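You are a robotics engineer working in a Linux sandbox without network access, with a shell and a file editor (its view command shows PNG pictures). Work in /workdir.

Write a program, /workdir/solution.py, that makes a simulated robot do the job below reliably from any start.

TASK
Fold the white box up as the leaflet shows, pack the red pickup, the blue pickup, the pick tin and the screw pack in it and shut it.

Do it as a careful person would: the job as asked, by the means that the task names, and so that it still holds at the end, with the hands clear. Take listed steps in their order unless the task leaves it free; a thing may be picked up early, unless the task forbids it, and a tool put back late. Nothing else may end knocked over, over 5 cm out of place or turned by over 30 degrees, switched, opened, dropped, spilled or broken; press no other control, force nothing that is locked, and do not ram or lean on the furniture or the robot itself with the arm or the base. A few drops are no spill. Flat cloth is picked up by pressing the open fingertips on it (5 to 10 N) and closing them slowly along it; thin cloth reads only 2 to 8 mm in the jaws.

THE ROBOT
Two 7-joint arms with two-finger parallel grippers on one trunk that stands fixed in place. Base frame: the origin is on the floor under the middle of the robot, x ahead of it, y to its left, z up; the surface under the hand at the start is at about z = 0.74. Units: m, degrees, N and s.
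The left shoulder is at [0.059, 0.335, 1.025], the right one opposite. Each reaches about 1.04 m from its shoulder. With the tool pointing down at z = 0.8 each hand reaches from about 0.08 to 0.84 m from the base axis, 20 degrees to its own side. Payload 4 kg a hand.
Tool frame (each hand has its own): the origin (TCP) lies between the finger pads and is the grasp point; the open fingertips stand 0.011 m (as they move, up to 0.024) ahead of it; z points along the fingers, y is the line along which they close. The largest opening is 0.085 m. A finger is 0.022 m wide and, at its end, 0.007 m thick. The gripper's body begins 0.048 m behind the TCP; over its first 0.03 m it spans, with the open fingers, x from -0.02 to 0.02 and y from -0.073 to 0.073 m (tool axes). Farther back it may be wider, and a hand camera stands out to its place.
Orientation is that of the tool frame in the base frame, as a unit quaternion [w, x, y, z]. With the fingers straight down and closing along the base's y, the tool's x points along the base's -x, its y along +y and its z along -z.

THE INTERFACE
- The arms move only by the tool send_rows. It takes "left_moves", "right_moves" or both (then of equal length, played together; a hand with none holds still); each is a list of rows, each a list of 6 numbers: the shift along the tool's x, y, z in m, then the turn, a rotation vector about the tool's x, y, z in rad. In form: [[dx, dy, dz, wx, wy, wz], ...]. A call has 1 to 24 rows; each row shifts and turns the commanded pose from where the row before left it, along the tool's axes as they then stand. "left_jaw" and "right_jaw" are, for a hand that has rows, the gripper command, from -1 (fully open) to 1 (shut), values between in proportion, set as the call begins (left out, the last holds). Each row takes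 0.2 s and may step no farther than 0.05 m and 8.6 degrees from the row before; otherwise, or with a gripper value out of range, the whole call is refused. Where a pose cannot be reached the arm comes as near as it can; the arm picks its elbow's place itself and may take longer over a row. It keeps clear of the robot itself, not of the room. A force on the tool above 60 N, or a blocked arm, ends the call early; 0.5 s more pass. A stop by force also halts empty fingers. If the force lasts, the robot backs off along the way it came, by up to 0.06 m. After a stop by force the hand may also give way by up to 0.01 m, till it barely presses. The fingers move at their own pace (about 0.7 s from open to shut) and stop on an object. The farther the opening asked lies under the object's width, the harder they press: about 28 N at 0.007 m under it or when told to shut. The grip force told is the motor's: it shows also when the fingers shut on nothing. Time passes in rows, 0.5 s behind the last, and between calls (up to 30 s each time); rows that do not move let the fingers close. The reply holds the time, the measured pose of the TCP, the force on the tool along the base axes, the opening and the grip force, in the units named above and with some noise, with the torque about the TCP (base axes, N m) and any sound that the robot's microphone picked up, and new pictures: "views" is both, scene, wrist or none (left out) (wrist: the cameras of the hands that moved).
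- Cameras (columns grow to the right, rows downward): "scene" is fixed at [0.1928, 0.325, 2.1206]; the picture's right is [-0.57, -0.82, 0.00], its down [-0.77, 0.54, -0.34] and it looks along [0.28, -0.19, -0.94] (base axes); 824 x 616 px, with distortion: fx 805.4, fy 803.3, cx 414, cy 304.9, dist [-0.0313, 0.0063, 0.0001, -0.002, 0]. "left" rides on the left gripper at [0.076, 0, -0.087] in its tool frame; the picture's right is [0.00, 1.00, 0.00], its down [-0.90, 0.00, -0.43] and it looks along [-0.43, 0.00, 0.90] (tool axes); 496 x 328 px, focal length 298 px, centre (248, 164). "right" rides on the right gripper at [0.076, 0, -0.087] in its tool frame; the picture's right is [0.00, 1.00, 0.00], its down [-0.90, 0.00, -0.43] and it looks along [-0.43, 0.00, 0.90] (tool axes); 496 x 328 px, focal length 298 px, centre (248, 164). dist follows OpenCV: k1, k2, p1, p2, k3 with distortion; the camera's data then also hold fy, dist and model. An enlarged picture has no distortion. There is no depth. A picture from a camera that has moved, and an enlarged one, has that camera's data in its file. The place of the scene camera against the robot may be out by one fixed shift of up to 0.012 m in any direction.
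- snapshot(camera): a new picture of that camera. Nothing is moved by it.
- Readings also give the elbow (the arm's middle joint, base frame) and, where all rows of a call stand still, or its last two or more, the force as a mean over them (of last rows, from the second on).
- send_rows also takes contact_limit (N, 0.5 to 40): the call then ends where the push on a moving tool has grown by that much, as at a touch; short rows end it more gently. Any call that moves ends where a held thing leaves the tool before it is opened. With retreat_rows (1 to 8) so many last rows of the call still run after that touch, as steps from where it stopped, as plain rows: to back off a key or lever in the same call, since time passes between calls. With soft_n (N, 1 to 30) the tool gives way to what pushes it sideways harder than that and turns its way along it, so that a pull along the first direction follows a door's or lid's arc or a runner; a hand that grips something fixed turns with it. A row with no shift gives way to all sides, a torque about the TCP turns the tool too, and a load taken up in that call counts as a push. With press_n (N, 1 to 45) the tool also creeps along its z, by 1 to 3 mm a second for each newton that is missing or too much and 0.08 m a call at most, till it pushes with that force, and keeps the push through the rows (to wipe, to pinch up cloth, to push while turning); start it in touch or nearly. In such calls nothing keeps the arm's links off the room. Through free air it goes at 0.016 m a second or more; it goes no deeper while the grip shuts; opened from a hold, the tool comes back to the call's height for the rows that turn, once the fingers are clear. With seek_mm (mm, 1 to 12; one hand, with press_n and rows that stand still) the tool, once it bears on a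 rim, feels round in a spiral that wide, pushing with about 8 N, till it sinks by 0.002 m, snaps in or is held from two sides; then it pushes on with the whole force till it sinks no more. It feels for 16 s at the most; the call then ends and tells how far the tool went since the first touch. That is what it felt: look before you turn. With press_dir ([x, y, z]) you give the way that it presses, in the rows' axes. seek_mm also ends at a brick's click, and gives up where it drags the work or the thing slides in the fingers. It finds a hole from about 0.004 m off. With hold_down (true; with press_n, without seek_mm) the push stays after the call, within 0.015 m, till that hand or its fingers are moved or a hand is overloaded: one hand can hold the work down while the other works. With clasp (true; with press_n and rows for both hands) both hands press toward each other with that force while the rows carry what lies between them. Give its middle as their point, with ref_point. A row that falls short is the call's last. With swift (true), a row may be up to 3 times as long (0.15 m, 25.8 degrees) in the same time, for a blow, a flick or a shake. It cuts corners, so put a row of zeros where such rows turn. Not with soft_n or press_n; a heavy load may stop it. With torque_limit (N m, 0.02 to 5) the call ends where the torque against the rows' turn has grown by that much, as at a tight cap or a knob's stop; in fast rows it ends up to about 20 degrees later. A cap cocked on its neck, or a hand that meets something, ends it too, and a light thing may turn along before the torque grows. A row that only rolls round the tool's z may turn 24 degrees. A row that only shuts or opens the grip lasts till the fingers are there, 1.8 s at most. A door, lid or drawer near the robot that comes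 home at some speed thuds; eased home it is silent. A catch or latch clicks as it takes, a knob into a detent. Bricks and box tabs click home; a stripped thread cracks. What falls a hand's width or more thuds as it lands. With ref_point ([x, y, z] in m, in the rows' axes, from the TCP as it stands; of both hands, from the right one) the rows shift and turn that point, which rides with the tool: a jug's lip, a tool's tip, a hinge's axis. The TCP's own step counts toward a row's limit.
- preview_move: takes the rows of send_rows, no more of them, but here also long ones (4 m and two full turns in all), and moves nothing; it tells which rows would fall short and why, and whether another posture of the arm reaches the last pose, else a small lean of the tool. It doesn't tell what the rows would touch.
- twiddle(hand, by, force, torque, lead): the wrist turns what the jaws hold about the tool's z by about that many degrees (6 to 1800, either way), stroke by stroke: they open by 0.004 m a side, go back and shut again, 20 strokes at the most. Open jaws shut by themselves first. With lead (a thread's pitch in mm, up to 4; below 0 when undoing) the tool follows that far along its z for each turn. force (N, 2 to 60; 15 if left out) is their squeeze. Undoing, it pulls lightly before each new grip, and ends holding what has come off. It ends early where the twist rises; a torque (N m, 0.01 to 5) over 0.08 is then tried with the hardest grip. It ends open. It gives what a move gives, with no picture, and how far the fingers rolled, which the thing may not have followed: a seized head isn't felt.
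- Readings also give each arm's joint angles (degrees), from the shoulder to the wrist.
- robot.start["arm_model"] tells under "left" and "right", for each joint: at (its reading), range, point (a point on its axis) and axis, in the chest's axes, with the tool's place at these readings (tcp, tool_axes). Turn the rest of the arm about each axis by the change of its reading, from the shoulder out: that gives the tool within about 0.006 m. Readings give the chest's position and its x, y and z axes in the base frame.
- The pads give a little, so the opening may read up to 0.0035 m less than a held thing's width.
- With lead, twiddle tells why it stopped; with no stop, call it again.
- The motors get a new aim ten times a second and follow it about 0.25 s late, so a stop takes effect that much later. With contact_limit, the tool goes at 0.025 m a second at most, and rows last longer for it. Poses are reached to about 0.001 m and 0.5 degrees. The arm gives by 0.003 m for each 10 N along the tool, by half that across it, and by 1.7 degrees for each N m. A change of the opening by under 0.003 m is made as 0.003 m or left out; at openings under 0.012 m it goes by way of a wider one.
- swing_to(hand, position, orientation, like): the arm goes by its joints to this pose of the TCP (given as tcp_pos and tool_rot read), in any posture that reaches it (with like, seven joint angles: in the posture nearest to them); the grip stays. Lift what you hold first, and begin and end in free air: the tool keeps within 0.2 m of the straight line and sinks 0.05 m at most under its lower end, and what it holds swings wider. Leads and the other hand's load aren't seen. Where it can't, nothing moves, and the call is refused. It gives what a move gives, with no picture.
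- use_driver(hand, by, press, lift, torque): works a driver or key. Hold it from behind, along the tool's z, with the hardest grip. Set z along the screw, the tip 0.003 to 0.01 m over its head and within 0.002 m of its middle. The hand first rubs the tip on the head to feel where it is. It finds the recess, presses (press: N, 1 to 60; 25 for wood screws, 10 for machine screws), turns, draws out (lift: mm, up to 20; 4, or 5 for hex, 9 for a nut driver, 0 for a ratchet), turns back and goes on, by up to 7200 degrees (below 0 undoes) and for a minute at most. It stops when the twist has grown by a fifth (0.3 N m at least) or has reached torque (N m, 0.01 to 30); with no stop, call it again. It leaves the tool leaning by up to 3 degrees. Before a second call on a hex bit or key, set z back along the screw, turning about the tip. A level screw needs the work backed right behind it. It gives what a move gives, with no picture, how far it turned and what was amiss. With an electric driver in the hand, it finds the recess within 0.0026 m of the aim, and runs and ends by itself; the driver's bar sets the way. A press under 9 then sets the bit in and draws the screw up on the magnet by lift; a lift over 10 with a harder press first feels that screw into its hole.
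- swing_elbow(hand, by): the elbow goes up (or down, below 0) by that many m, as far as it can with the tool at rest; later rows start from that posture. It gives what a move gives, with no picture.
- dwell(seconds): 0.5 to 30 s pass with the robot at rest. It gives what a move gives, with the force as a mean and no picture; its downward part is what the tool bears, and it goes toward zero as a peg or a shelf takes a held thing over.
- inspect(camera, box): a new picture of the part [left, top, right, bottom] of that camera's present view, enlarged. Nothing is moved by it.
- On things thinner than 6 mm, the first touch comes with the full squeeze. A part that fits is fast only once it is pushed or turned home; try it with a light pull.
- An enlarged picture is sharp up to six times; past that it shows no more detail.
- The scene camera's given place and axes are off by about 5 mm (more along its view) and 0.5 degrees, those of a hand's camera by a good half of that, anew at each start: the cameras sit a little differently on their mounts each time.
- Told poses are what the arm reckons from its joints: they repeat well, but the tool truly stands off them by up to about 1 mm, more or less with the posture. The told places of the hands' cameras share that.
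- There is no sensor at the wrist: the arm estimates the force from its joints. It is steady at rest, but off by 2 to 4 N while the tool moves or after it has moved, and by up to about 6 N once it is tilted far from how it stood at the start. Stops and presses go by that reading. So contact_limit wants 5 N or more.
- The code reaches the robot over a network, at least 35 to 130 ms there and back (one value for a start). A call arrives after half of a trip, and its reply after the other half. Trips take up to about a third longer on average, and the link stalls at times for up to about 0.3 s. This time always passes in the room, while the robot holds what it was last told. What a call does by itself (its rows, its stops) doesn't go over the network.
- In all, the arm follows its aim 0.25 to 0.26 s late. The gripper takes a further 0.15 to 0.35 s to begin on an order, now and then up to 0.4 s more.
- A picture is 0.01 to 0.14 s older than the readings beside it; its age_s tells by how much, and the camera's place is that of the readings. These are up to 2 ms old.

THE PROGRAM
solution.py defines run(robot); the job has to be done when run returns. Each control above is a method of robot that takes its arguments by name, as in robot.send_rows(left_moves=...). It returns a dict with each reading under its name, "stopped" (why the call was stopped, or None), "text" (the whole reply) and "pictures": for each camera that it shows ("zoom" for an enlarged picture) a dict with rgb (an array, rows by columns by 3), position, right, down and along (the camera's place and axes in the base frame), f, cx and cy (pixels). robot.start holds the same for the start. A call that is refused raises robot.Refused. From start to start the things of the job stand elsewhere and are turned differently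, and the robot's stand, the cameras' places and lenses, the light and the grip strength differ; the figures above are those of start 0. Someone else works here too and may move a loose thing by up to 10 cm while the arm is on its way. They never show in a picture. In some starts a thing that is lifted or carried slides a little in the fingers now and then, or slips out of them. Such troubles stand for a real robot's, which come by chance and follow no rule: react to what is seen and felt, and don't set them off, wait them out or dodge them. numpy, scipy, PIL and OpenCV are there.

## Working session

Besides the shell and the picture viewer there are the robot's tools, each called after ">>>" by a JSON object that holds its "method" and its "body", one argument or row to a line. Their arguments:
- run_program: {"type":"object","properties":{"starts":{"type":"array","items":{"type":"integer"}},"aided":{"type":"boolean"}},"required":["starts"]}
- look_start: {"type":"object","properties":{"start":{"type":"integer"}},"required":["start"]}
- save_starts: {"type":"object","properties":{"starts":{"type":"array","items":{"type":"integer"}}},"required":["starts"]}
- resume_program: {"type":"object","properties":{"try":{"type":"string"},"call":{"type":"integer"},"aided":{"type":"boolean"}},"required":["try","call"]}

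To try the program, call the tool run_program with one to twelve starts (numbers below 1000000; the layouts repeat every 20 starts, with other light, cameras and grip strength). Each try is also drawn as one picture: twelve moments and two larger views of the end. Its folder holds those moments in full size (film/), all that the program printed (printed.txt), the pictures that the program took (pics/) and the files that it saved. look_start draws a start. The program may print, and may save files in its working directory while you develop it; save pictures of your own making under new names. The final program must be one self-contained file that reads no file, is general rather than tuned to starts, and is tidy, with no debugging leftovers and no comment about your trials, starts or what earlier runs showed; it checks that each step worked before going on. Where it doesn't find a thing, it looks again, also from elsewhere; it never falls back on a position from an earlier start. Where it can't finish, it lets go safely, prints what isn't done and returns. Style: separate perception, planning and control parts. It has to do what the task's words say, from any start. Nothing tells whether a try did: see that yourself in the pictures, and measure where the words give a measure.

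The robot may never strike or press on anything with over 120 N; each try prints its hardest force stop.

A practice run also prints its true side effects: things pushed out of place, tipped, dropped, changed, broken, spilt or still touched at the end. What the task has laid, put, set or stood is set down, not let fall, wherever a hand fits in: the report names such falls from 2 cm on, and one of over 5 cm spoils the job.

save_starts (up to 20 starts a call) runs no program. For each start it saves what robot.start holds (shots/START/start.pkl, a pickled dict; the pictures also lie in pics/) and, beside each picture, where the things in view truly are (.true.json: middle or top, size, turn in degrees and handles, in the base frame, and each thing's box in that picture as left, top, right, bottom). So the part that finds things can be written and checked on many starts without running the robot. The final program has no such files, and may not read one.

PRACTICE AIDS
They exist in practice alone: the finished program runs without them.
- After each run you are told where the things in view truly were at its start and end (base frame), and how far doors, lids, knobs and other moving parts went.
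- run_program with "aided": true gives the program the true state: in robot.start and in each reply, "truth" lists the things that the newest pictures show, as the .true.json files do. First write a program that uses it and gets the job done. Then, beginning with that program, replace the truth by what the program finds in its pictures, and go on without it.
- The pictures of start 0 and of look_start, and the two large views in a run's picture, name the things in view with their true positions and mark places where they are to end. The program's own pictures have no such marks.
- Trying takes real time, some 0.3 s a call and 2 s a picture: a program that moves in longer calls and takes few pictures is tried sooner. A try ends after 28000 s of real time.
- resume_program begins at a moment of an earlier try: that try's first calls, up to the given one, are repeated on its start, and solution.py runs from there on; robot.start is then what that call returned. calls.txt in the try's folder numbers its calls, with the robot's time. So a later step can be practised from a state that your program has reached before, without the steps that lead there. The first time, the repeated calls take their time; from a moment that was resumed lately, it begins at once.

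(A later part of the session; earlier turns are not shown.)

```bash
cd /workdir; ls; wc src/*
```

```text
__pycache__
dev
keep
mk
old
pics
pr
ps
runs
shots
sm
solution.py
src
start0
tools
   147    641   9479 src/aid.py
   286   1370  10800 src/p0_models.py
   524   3345  27896 src/p1_perception.py
   521   3186  24584 src/p2_planning.py
   202   1054   9901 src/p3_control.py
   615   3103  30414 src/p4_job.py
  2295  12699 113074 total
```

```bash
cd /workdir; cat src/p4_job.py
```

```text
# --------------------------------------------------------------------------------------------
# Control: the job, step by step
# --------------------------------------------------------------------------------------------

SHUT = 0.0
ATTEMPTS = 3
PICK_ATTEMPTS = 8
OVER_BENCH = 40.0   # the height at which things are carried while the box is flat
OVER_WALLS = 68.0   # and once its walls stand
PLAY = 5.5          # a thing may lie so far off its place in the box
CREASE_TIME = 5.0   # a fold keeps more of its angle when it is held for a few seconds
SIDE_SQUEEZE = {'near': 12, 'far': 17}  # how far a fingertip aims into the edge of a side to lift it
LOOK_SPIN = {'left': 180, 'right': -90}
SIDES = ('near_side', 'far_side')
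FRONT_EARS = ('near_front_ear', 'far_front_ear')
BACK_EARS = ('far_back_ear', 'near_back_ear')
DOUBLED_FRONT = dict(front=90, top=80, inner=100, near_side=89, far_side=89, near_front_ear=90, far_front_ear=90)
PARKED = {'left': tool((-20, 220, 260), attitude(180)), 'right': tool((-30, -230, 180), attitude(-90))}
AT_EASE = tool((430, -200, 200), attitude(-90))     # the right hand, in the bench frame
SURVEY_STATIONS = (   # for the left and the right camera: the point looked at, distance, spin and tilt
    (((400, 290, 0), 450, 180, 0), ((400, -130, 0), 450, -180, 0)),
    (((500, 260, 0), 480, 90, 0), ((500, 20, 0), 480, -90, -20)),
    (((560, 300, 0), 480, 0, 22), ((560, 0, 0), 480, 0, 22)))
SEARCH_STATIONS = tuple(((x, y, 0), 420, -40, tilt) for x, y, tilt in (
    (480, -120, 10), (700, -120, 30), (380, -250, 0), (540, 60, 25), (650, -300, 30)))

Step = namedtuple('Step', 'name action hinges')


class Job:
    def __init__(self, robot):
        self.robot = robot
        self.arms = Arms(robot)
        self.cameras = {hand: Camera(robot.start['pictures'][hand]['rgb']) for hand in HANDS}
        self.bench = None
        self.carton = None
        self.items = {}
        self.disturbed = set()  # the things that have fallen or been pushed, and may lie any way up
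        self.packed = set()

    def steps(self):
        return [
            Step('find the box and the things', self.survey, ()),
            Step('lay the blank out with room around it', self.make_room, ()),
            Step('fold the sides up', self.fold_sides, SIDES),
            Step('fold the front ears in', self.fold_front_ears, FRONT_EARS),
            Step('raise the front wall and lock the inner wall', self.fold_front, ('front', 'top', 'inner')),
            Step('fold the back ears in', self.fold_back_ears, BACK_EARS),
            Step('raise the back wall and fold the wings and the tuck flap', self.fold_lid, ('back', *PINCHES)),
            Step('pack the things', self.pack, ('back',)),
            Step('shut the lid', self.shut, ('back', 'lid', *PINCHES)),
        ]

    # Looking

    def view(self, hand):
        self.arms.wait(0.5)
        picture = self.robot.snapshot(camera=hand)['pictures'][hand]
        return View(self.cameras[hand], picture, self.arms.reading)

    def look(self, hand, target, distance, spin=None, tilt=0, height=200, others=None):
        goal = look_pose(target, distance, LOOK_SPIN[hand] if spin is None else spin, tilt)
        self.arms.travel({hand: goal, **(others or {})}, height, {hand: FULL_OPENING})
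        return self.view(hand)

    def measure(self, hand, hinges=(), target=(0, 40, 0), distance=370, height=110, others=None):
        """Look at the box, from farther off if need be, and update its pose and these hinges' angles."""
        for farther, spin in ((0, 0), (70, 25), (110, -25)):
            view = self.look(hand, target, distance + farther, LOOK_SPIN[hand] + spin, height=height, others=others)
            if self.fit([view], hinges):
                self.arms.frame = self.carton.frame
                return view
        raise Trouble('the box cannot be made out')

    def take_stock(self, hinges):
        """Look at the whole box, with the right hand out of the way."""
        self.arms.frame = self.carton.frame
        self.measure('left', hinges, (0, 80, 0), 430, height=230, others={'right': PARKED['right']})

    def fit(self, views, hinges):
        return fit_carton(self.carton, views, hinges)

    @staticmethod
    def achieve(action, done, failure, attempts=ATTEMPTS):
        """Do something till it is done, a few times at most."""
        for attempt in range(attempts):
            if not done():
                action(attempt)
        if not done():
            raise Trouble(failure)

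    def angle(self, name):
        return self.carton.angles[name]

    def survey(self):
        arms = self.arms
        arms.frame = np.eye(4)
        views = [self.view(hand) for hand in HANDS]
        arms.unwind('left', look_pose((520, 240, 0), 470, 0, 22))
        arms.unwind('right', look_pose((590, -150, 0), 490, 0, 28))
        views += [self.view(hand) for hand in HANDS]
        for left, right in SURVEY_STATIONS:
            arms.travel({'left': look_pose(*left), 'right': look_pose(*right)}, 280)
            views += [self.view(hand) for hand in HANDS]
            blank = find_blank(views[-6:])
            if blank is not None:
                break
        else:
            raise Trouble('the blank is not to be seen')
        self.carton = Carton(blank)
        arms.frame = level_pose(*apply(blank, (0, 60, 0))[:2], 0)
        views.append(self.look('left', (0, 0, 0), 380, 90, height=250, others={'right': look_pose((0, -380, 0), 400, -180)}))
        views.append(self.view('right'))
        views.append(self.look('right', (-20, -150, 0), 380, -90, height=250, others={'left': look_pose((-20, 150, 0), 400, 180)}))
        views.append(self.view('left'))
        self.calibrate(views)
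        for name in ITEMS:
            sightings = [item for item in (find_item(view, name) for view in views) if item is not None]
            if sightings:
                self.items[name] = sightings[-1]
        self.bench = Bench(views, self.carton.frame, self.items.values())
        for name in ITEMS.keys() - self.items.keys():
            self.locate(name)
            self.bench = Bench(views, self.carton.frame, self.items.values())

    def calibrate(self, views):
        calibrate_cameras(self.carton, views)

    def obstacles(self, name):
        others = [item for item in self.items.values() if item.name != name]
        return Obstacles(self.bench, self.carton, others, self.arms.aims['left'])

    def peer(self, frame):
        """A picture from this pose of the right hand, however it is turned."""
        self.arms.travel({'right': frame}, 170, {'right': FULL_OPENING}, by_joints=True)
        return self.view('right')

    def whereabouts(self, name):
        """Where to look for a thing: where it last was, and then wherever its colour shows on the bench."""
        if name in self.items:
            yield self.items[name].middle
        for station in SEARCH_STATIONS:
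            outline = silhouette(self.peer(look_pose(*station)), name, np.array(station[0]), 330)
            if outline is not None:
                yield outline.mean(0)

    def locate(self, name):
        """Find a thing that may lie any way up, by looking at it from four sides."""
        self.arms.frame = np.eye(4)
        obstacles = self.obstacles(name)
        for point in self.whereabouts(name):
            views = []
            for side in range(4):
                views.append(self.peer(viewpoints(raised(point[:2], 15), obstacles)[side]))
                outline = silhouette(views[-1], name, point, 160)
                point = point if outline is None else outline.mean(0)
            self.arms.travel({'right': AT_EASE}, 170, by_joints=True)
            item = fit_item(views, name, point, self.carton)
            if item is not None:
                self.items[name] = item
                self.disturbed.discard(name)
                return
        raise Trouble(f'the {name} is not to be seen')

    # Making room

    def make_room(self):
        site, in_way = choose_folding_site(self.bench, self.carton.frame, self.items)
        self.arms.frame = self.carton.frame
        if in_way:
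            self.arms.travel({'left': PARKED['left']}, 200)
        for name in in_way:
            tray = apply(site @ shift(y=-70), TRAY_RIM)
            self.put_aside(name, [swept_by_blank(self.carton.frame, site), tray])
        self.arms.frame = site
        self.measure('left', others={'right': PARKED['right']}, height=180)

        def arrived():
            way, swing = difference(site, self.carton.frame)
            return norm(way) < 7 and np.degrees(norm(swing)) < 2.5

        self.achieve(lambda attempt: self.drag_blank(site, min(5 + 2 * attempt, 9)), arrived, 'the blank does not slide', 5)

    def drag_blank(self, site, depth):
        """Press on both ends of the blank and slide it."""
        arms, start = self.arms, self.carton.frame
        arms.frame = np.eye(4)
        arms.travel({hand: drag_pose(hand, start, 10) for hand in HANDS}, 90, dict.fromkeys(HANDS, SHUT))
        arms.move({hand: drag_pose(hand, start, -depth) for hand in HANDS}, step=4)
        arms.move({hand: [drag_pose(hand, frame, -depth) for frame in slide_path(start, site)] for hand in HANDS}, step=8)
        arms.move({hand: drag_pose(hand, site, 15) for hand in HANDS}, step=5)
        self.carton.frame = arms.frame = site
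        self.measure('left', others={'right': shift(z=100) @ inv(site) @ drag_pose('right', site, 0)})

    # Leaflet steps 2 to 5

    def fold_sides(self):
        for end, worker in (('near', 'right'), ('far', 'left')):
            name = f'{end}_side'
            self.achieve(lambda attempt: self.fold_side(end, worker),
                         lambda: self.angle(name) > 62, f'the {end} side does not stay up')

    def fold_side(self, end, worker):
        arms, sign, holder = self.arms, ENDS[end], OTHER[worker]
        spot = (-sign * 38, -sign * 12)
        arms.travel({worker: side_finger(sign, SIDE_EDGE + 7, 8), holder: hold_pose(holder, spot, 8)}, 110, dict.fromkeys(HANDS, SHUT))
        z = arms.touch_down(worker, 14)
        z = 0 if z is None else z
        arms.press_down(holder, hold_pose(holder, spot), 36)
        if self.angle(f'{end}_side') < 12:
            self.lift_side(end, worker, z)
        arms.move({worker: side_sweep(sign, z, range(15, 46, 10))}, step=5)
        arms.move({worker: side_sweep(sign, z, range(57, 148, 10))}, step=7)
        arms.wait(CREASE_TIME)
        arms.move({worker: side_sweep(sign, z, (120, 100)) + [side_finger(sign, 118, 38), side_finger(sign, 118, 70)]}, step=10)
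        arms.lift_off(holder)
        self.carton.angles[f'{end}_side'] = 78
        self.measure('left', SIDES, others={'right': tool((-35, -150, 110), HOLD_ATTITUDE['right'])})

    def lift_side(self, end, worker, z):
        """Push a fingertip against the edge of a flat side and lift it by friction; again if the edge slips off."""
        arms, sign, holder = self.arms, ENDS[end], OTHER[worker]
        held, edge = arms.aim(holder), SIDE_EDGE
        for squeeze in SIDE_SQUEEZE[end] + np.array([0, 2, -2, 4]):
            arms.move({worker: [side_arc(sign, edge, z, 0, depth) for depth in (-6, 0, squeeze)],
                       holder: [held, held, shift(x=0.45 * sign * squeeze) @ held]}, step=3)
            edge = sign * arms.tip(worker)[0]
            arms.move({worker: [side_arc(sign, edge, z, angle, squeeze) for angle in (*range(6, 43, 6), *[42] * 8)]}, step=3)
            held_back = sign * arms.lag(worker)[0] > 3
            arms.move({worker: [side_arc(sign, edge, z, 42, -6), side_finger(sign, edge + 6, z + 25),
                                side_finger(sign, edge + 6, z + 2)], holder: held}, step=10)
            if held_back:
                return

    def hold_floor(self):
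        if self.arms.tip('left')[2] > 20:
            self.arms.travel({'left': hold_pose('left', (0, 50), 8)}, 110, {'left': SHUT})
        self.arms.press_down('left', hold_pose('left', (0, 50)), 30)

    def fold_front_ears(self):
        self.hold_floor()
        self.fold_ears(FRONT_EARS, 'right', 140, (0, -40, 0))

    def fold_ears(self, names, hand, overfold, target):
        def action(attempt):
            for name in names:
                if self.angle(name) < 66:
                    self.fold_ear(name, hand, overfold + 6 * attempt)
            self.measure(hand, names + SIDES, target, 330)

        self.achieve(action, lambda: min(map(self.angle, names)) >= 66, 'an ear does not stay folded in')

    def fold_ear(self, name, hand, overfold):
        end = name.split('_')[0]
        rotation = attitude(0, 20, -120) if hand == 'right' else attitude(180, 20, 90 + 30 * ENDS[end])
        side = min(self.angle(f'{end}_side') + 2, 90)
        self.arms.travel({hand: ear_finger(name, side, -5, rotation, 5)}, 75, {hand: SHUT})
        self.arms.move({hand: [ear_finger(name, side, angle, rotation) for angle in np.linspace(0, overfold, 15)]}, step=8)
        self.arms.wait(CREASE_TIME)
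        back = [ear_finger(name, side, angle, rotation) for angle in np.linspace(overfold - 15, 65, 5)]
        self.arms.move({hand: back + [shift(z=40) @ back[-1]]}, step=12)
        self.carton.angles[name] = 82

    def fold_front(self):
        arms = self.arms
        if not self.tabs_clicked():
            self.achieve(self.raise_front, lambda: self.angle('front') > 30, 'the front wall does not rise')
            self.roll_inner_wall()
            self.carton.angles.update(DOUBLED_FRONT)
            for attempt in range(ATTEMPTS + 1):
                if not self.tabs_clicked() and self.pinch_front(ROLL_PINCHES[2 * (attempt > 0):]):
                    self.press_tabs_home()
            arms.grip('right', 40)
            arms.move({'right': roller(-53, 80, 40)}, step=20)
            arms.lift_off('left')
        self.measure('left', ('front',), others={'right': backed_off(TRAY_GRIP, 110)})
        if not self.tabs_clicked():
            raise Trouble('the tabs do not click home')

    def tabs_clicked(self):
        return self.arms.clicks >= 2

    def raise_front(self, attempt):
        arms = self.arms
        arms.travel({'right': front_arc(7, 0, -5.5)}, 90, {'right': SHUT})
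        z = arms.touch_down('right', 13)
        z = 0.5 if z is None else z + 0.3
        self.hold_floor()
        more = 1.5 + 2 * attempt
        arms.move({'right': [front_arc(z, 0, -5.5), front_arc(z, 0, 8 + more)]}, step=3)
        stages = ((5, 9), (10, 9), (15, 9), (20, 9), (25, 12), (30, 16), *[(35, 20)] * 9)
        arms.move({'right': [front_arc(z, angle, squeeze + more) for angle, squeeze in stages]}, step=4)
        arms.move({'right': [front_arc(z, 35, -10), front_finger(-195, 40, 20), front_finger(-190, 15, 35)]}, step=10)
        arms.move({'right': [front_sweep(9, 35, 95), front_sweep(9, 35)]}, step=5)
        arms.move({'right': [front_sweep(angle, np.interp(angle, (20, 100), (35, 20))) for angle in np.linspace(15, 107, 24)]}, step=7)
        arms.wait(4)
< truncated lines 298-305 >
..., ROLL_OPENING, 25)}, 130, {'right': ROLL_OPENING})
        arms.move({'right': [roller(-140, 76, ROLL_OPENING, 25)] + path[:3]}, step=6)
        arms.move({'right': path[3:]}, step=4)

    def pinch_front(self, stages):
        """Squeeze the inner wall against the front wall; True if it lies flat on it."""
        for opening, z, lean in stages:
            self.arms.move({'right': [roll_pinch(opening, z, lean)] * 3}, step=4, openings={'right': opening})
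        return self.arms.width('right') < 11.5

    def press_tabs_home(self):
        """The pinching hand pushes down, and the other presses on the wall's top till the tabs click."""
        arms = self.arms
        arms.move({'right': roll_pinch(SHUT, 7, 0)}, step=3)
        if not self.tabs_clicked():
            y = arms.tip('right')[1] + 2.5
            aside = ridge_presser(y + 80, 80)
            arms.lift_off('left')
            arms.move({'left': [aside, ridge_presser(y, 62)]}, step=25)
            for z in range(42, 9, -4):
                if not self.tabs_clicked() and arms.force('left')[2] < 46:
                    arms.move({'left': ridge_presser(y, z)}, step=3)
            arms.move({'left': [ridge_presser(y, 66), aside]}, step=15)
        arms.move({'right': roll_pinch(SHUT, 25, 0)}, step=6)

    # Leaflet steps 6 to 8

    def grip_tray(self):
        arms = self.arms
        if arms.tip('right')[2] > 40:
            arms.travel({'right': backed_off(TRAY_GRIP, 80)}, 100, {'right': 30})
            arms.move({'right': TRAY_GRIP}, step=20)
            arms.grip('right', SHUT)
        if not 1 < arms.width('right') < 6:
            raise Trouble('the right hand has no hold on the tray')

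    def fold_back_ears(self):
        arms = self.arms
        self.grip_tray()
        site = choose_packing_site(self.bench, self.carton.frame, self.items)
        arms.move({'right': inv(arms.frame) @ site @ TRAY_GRIP}, step=10)
        self.carton.frame = arms.frame = site
        self.measure('left')
        self.fold_ears(BACK_EARS, 'left', 150, (0, 70, 0))

    def fold_lid(self):
        self.grip_tray()
        for name in PINCHES:
            self.achieve(lambda attempt: self.fold_lid_part(name, 4 * attempt),
                         lambda: self.angle(name) > 42 and self.angle('back') > 26, f'the {name} does not stay folded')
        self.arms.grip('right', 25)
        self.arms.withdraw('right', 70)

    def fold_lid_part(self, name, more):
        arms = self.arms
        pinch = self.pinch_lid(name)
        if self.angle('back') < 26:
            arms.move({'left': folded('back', back=90) @ pinch}, step=10)
            arms.wait(3)
        if name == 'flap':
            stages = [(80 - angle * 35 / 108, angle) for angle in np.linspace(0, 108 + more, 19)]
            release = [(45, angle) for angle in range(108, 59, -8)]
        else:
            stages = [(86, angle) for angle in np.linspace(0, 104 + more, 14)]
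            release = [(86 - (104 - angle) / 2, angle) for angle in range(104, 55, -8)]
        arms.move({'left': [folded(name, back=back, **{name: angle}) @ pinch for back, angle in stages]}, step=15)
        arms.wait(3)
        arms.move({'left': [folded(name, back=back, **{name: angle}) @ pinch for back, angle in release]}, step=15)
        arms.grip('left', 30)
        arms.withdraw('left', 60)
        self.carton.angles.update({'back': 38, name: 57})
        self.measure('left', ('back', name), (0, 120, 0), 430, height=230)

    def pinch_lid(self, name):
        """Scoop the lid up by the top edge of one of its flaps and pinch that; returns the pinch."""
        arms = self.arms
        tilt = 10 if self.angle('back') < 15 else 0
        start = self.angle('back') - (3 if tilt else 8)
        grip = arms.aim('right')
        if tilt:
            arms.move({'right': [tray_tilt(start, share * tilt) @ grip for share in (0.25, 0.5, 0.75, 1)]}, step=5)
        behind = scoop_pose(name, start, tilt, 12)
        arms.travel({'left': backed_off(behind, 50)}, 190, {'left': SCOOP_OPENING})
        arms.move({'left': behind}, step=25)
        rise = np.linspace(start, 70, int((70 - start) / 6) + 2)
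        arms.move({'left': [scoop_pose(name, back, tilt) for back in rise] + [folded('back', back=79) @ pinch_pose(name)],
                   'right': [tray_tilt(back, tilt) @ grip for back in rise]}, step=20)
        arms.grip('left', SHUT)
        if not 1 < arms.width('left') < 6:
            raise Trouble('the left hand has no hold on the lid')
        return pinch_pose(name)

    # Packing

    def sight(self, name):
        """Find a thing afresh; one look from close above does if it stands as it stood."""
        arms = self.arms
        for _ in range(3):
            item = self.items[name]
            if name in self.disturbed or not item.stands_upright():
                break
            arms.frame = np.eye(4)
            over = backed_off(grasp_pose(choose_grasp(item, self.obstacles(name))), 75)
            arms.travel({'right': over}, 90, {'right': FULL_OPENING})
            seen = find_item(self.view('right'), name, item.middle)
            if seen is None:
                break
            self.items[name] = seen
            if norm(seen.middle - item.middle) < 15:
                return
        if name in self.disturbed and self.walls_stand():
            arms.frame = self.carton.frame
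            self.measure('right', (), (0, -10, 0), 300)
        self.locate(name)

    def walls_stand(self):
        return self.angle('front') > 45

    def pick(self, name, attempt):
        """Find a thing, grip it with the right hand and raise it; True if it is held."""
        arms = self.arms
        self.sight(name)
        item, obstacles = self.items[name], self.obstacles(name)
        grasp = choose_grasp(item, obstacles)
        target = grasp_pose(grasp)
        self.disturbed.add(name)
        if obstacles.gap(target, grasp.opening) < (2 if attempt % 2 else -2):
            self.draw_clear(item, obstacles.way_out(item))
            return False
        arms.travel({'right': backed_off(target, 30)}, OVER_WALLS + 10, {'right': grasp.opening})
        arms.move({'right': target}, step=5, touch=8)
        if norm(difference(arms.aim('right'), target)[0]) < 7:
            arms.grip('right', item.width - 5)
            arms.nudge('right', z=32, step=10)
            if self.holding():
                arms.load = grasp
                return True
        arms.grip('right', grasp.opening)
        arms.withdraw('right', 50)
        return False

    def draw_clear(self, item, way):
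        """Press on a thing that leaves no room for a finger beside it, and slide it."""
        arms = self.arms
        above = tool(apply(item.frame, (0, 0, item.height)) + (0, 0, 12), attitude(-90))
        arms.travel({'right': above}, OVER_WALLS + 10, {'right': SHUT})
        if arms.touch_down('right', 26) is not None:
            arms.press_down('right', arms.aim('right'), 12)
            arms.nudge('right', *way, step=3)
        arms.nudge('right', z=70, step=20)

    def holding(self):
        return self.arms.squeeze('right') > 4

    def carry(self, target):
        """Take the held thing to `target` and set it down; True if it got there."""
        arms = self.arms
        item, place = arms.load.item, holding_pose(arms.load, target)
        height = OVER_WALLS if self.walls_stand() else OVER_BENCH
        dangle = item.frame[2, 3] - item.corners()[:, 2].min()
        with suppress(Slip):
            arms.travel({'right': shift(z=height - target[2, 3]) @ place}, height + dangle)
            if self.holding():
                arms.move({'right': shift(z=25) @ place}, step=15)
                arms.move({'right': place}, step=5, touch=7)
                if self.holding():
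                    self.disturbed.discard(item.name)
        arms.load = None
        self.items[item.name] = item.at(shift(*arms.tip('right') - apply(place, (0, 0, TIP))) @ target)
        arms.grip('right', item.width + 6)
        arms.nudge('right', z=max(20, 95 - arms.tip('right')[2]), step=20)
        return item.name not in self.disturbed

    def put_aside(self, name, keep_clear):
        for attempt in range(PICK_ATTEMPTS):
            if self.pick(name, attempt) and self.carry(choose_parking(self.bench, self.arms.load, self.items, keep_clear)):
                return
        raise Trouble(f'the {name} cannot be moved aside')

    def pack(self):
        self.take_stock(('back',))
        self.arms.travel({'left': shift(z=150) @ PARKED['left']}, 250)
        for name in ITEMS:
            for attempt in range(PICK_ATTEMPTS):
                if name not in self.packed and self.pick(name, attempt):
                    self.stow(name, PLAY + attempt)
            if name in self.disturbed:
                self.sight(name)
            if not lies_in_box(self.items[name], self.carton.frame):
                raise Trouble(f'the {name} is not in the box')

    def stow(self, name, play):
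        """Set the held thing in its place; with a slanted grip, set it where it can be taken square."""
        grasp, box = self.arms.load, self.carton.frame
        if grasp.pitch or grasp.roll:
            self.carry(choose_parking(self.bench, grasp, self.items, [apply(box, np.r_[TRAY_RIM * 1.3, LID_RIM])]))
        elif self.carry(place_in_box(name, box)):
            self.look_into_box(name)
            if misplacement(self.items[name], self.carton.frame) < play:
                self.packed.add(name)

    def look_into_box(self, name):
        """Find the box again, and the thing that has just been set down in it."""
        self.arms.frame = self.carton.frame
        for target in ((0, -10, 0), (-50, 30, 0), (60, -60, 0)):
            view = self.measure('right', (), target, 300)
            if not self.items[name].stands_upright():
                break
            seen = find_item(view, name, self.carton.frame[:3, 3], 100)
            if seen is not None:
                self.items[name] = seen
                return
        self.locate(name)

    # Leaflet step 9

    def shut(self):
        self.take_stock(('back',))
        self.achieve(self.lower_lid, lambda: self.lid_swing() > 175 and min(map(self.angle, PINCHES)) > 45,
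                     'the lid does not stay shut')

    def lid_swing(self):
        return self.angle('back') + self.angle('lid')

    def lower_lid(self, attempt):
        if self.lid_swing() < 140:
            self.lead_wings_in()
        if self.lid_swing() > 140:
            if self.lid_swing() < 165:
                self.tuck_flap()
            self.press_lid(181 + 2 * attempt)

    def lead_wings_in(self):
        arms = self.arms
        start = self.angle('back') - 12
        arms.travel({'left': shift(z=70) @ lid_raiser(start, 12), 'right': front_stop(-86)}, 190, {'left': LID_OPENING, 'right': SHUT})
        arms.move({'left': lid_raiser(start, 12), 'right': front_stop(-78.5)}, step=20)
        arms.move({'left': [lid_raiser(swing) for swing in (*np.linspace(start, 90, 14), 95, 102, 110, 116)]}, step=20)
        arms.move({'left': lid_clasp(116, 112), 'right': shift(-20, -32, 38) @ front_stop(-78.5)}, step=20)
        arms.move({'right': [tool((-130, -80, 110), attitude(-45, 25, -120)), wing_finger(116, 114)]})
        arms.move({'left': lid_clasp(116, 78), 'right': wing_finger(116, 79)}, step=5)
        lowering = range(120, 157, 4)
        arms.move({'left': [lid_clasp(swing, 78) for swing in lowering], 'right': [wing_finger(swing, 79) for swing in lowering]}, step=8)
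        arms.move({'left': lid_clasp(156, 95), 'right': wing_finger(156, 95)}, step=5)
        arms.move({'left': lid_clasp(131, 100), 'right': shift(z=80) @ wing_finger(156, 110)})
        self.carton.angles.update(back=90, lid=65, near_wing=90, far_wing=90)
        self.measure('right', ('back', 'lid', *PINCHES), (0, -30, 0), 350, height=170, others={'left': back_stop(130, 120)})

    def tuck_flap(self):
        arms = self.arms
        arms.travel({'left': back_stop(90), 'right': backed_off(tucker(155, 50), 20)}, 150, {'left': SHUT, 'right': TUCK_OPENING})
        arms.move({'left': back_stop(77.5), 'right': tucker(155, 50)}, step=10)
        arms.move({'right': [tucker(155, flap) for flap in np.linspace(60, TUCK_ANGLE, 8)]}, step=5)
        arms.move({'right': [tucker(swing, TUCK_ANGLE) for swing in (160, 164, 168)]}, step=4)
        arms.move({'right': [backed_off(tucker(168, 95), distance) for distance in (6, 40)]}, step=10)

    def press_lid(self, swing):
        arms = self.arms
        arms.travel({'right': lid_presser(168, 25)}, 100, {'right': SHUT})
        arms.move({'right': [lid_presser(angle) for angle in (168, 174, 178, swing)]}, step=4)
        arms.wait(2)
        arms.move({'right': lid_presser(swing, 80), 'left': back_stop(130, 120)}, step=20)
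        self.carton.angles.update(back=88, lid=92, near_wing=88, far_wing=88, flap=87)
        hinges = ('lid', *PINCHES)
        above = self.measure('right', hinges, (0, -30, 0), 330, height=150, others={'left': PARKED['left']})
        self.fit([above, self.look('right', (0, -40, 30), 300, tilt=-35, height=150)], hinges)

    # When a step goes wrong

    def let_go(self):
        """Put back what is carried, open the fingers, and take both hands up and away."""
        arms = self.arms
        arms.frame = np.eye(4)
        if arms.load:
            with suppress(Trouble, self.robot.Refused):
                self.carry(arms.load.item.frame)
            arms.load = None
        for hand in sorted(HANDS, key=lambda hand: -arms.tip(hand)[2]):
            with suppress(Trouble, self.robot.Refused):
                if arms.width(hand) > 1:
                    arms.grip(hand, min(arms.width(hand) + 20, FULL_OPENING))
                if arms.tip(hand)[2] < 180:
                    arms.withdraw(hand, 50)
                    arms.nudge(hand, z=max(0, 200 - arms.tip(hand)[2]), step=25)
            with suppress(Trouble, self.robot.Refused):
                if arms.wound_up(hand):
                    arms.unwind(hand, shift(z=max(0, 200 - arms.tip(hand)[2])) @ arms.aim(hand))

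    def perform(self, step):
        """Do a step; if it goes wrong, look how the box stands and try again."""
        for attempt in range(ATTEMPTS):
            try:
                if attempt and self.bench is not None:
                    self.take_stock(step.hinges)
                return step.action()
            except (Trouble, self.robot.Refused) as trouble:
                print(f'Trouble while trying to {step.name}: {trouble}.')
                self.let_go()
        raise Trouble(f'the robot could not {step.name}')


def run(robot):
    job = Job(robot)
    steps = job.steps()
    for index, step in enumerate(steps):
        try:
            job.perform(step)
        except Trouble as trouble:
            print(f'Stopped: {trouble}. Not done:', '; '.join(step.name for step in steps[index:]))
            return
    print('The box is folded, packed and shut.')
```

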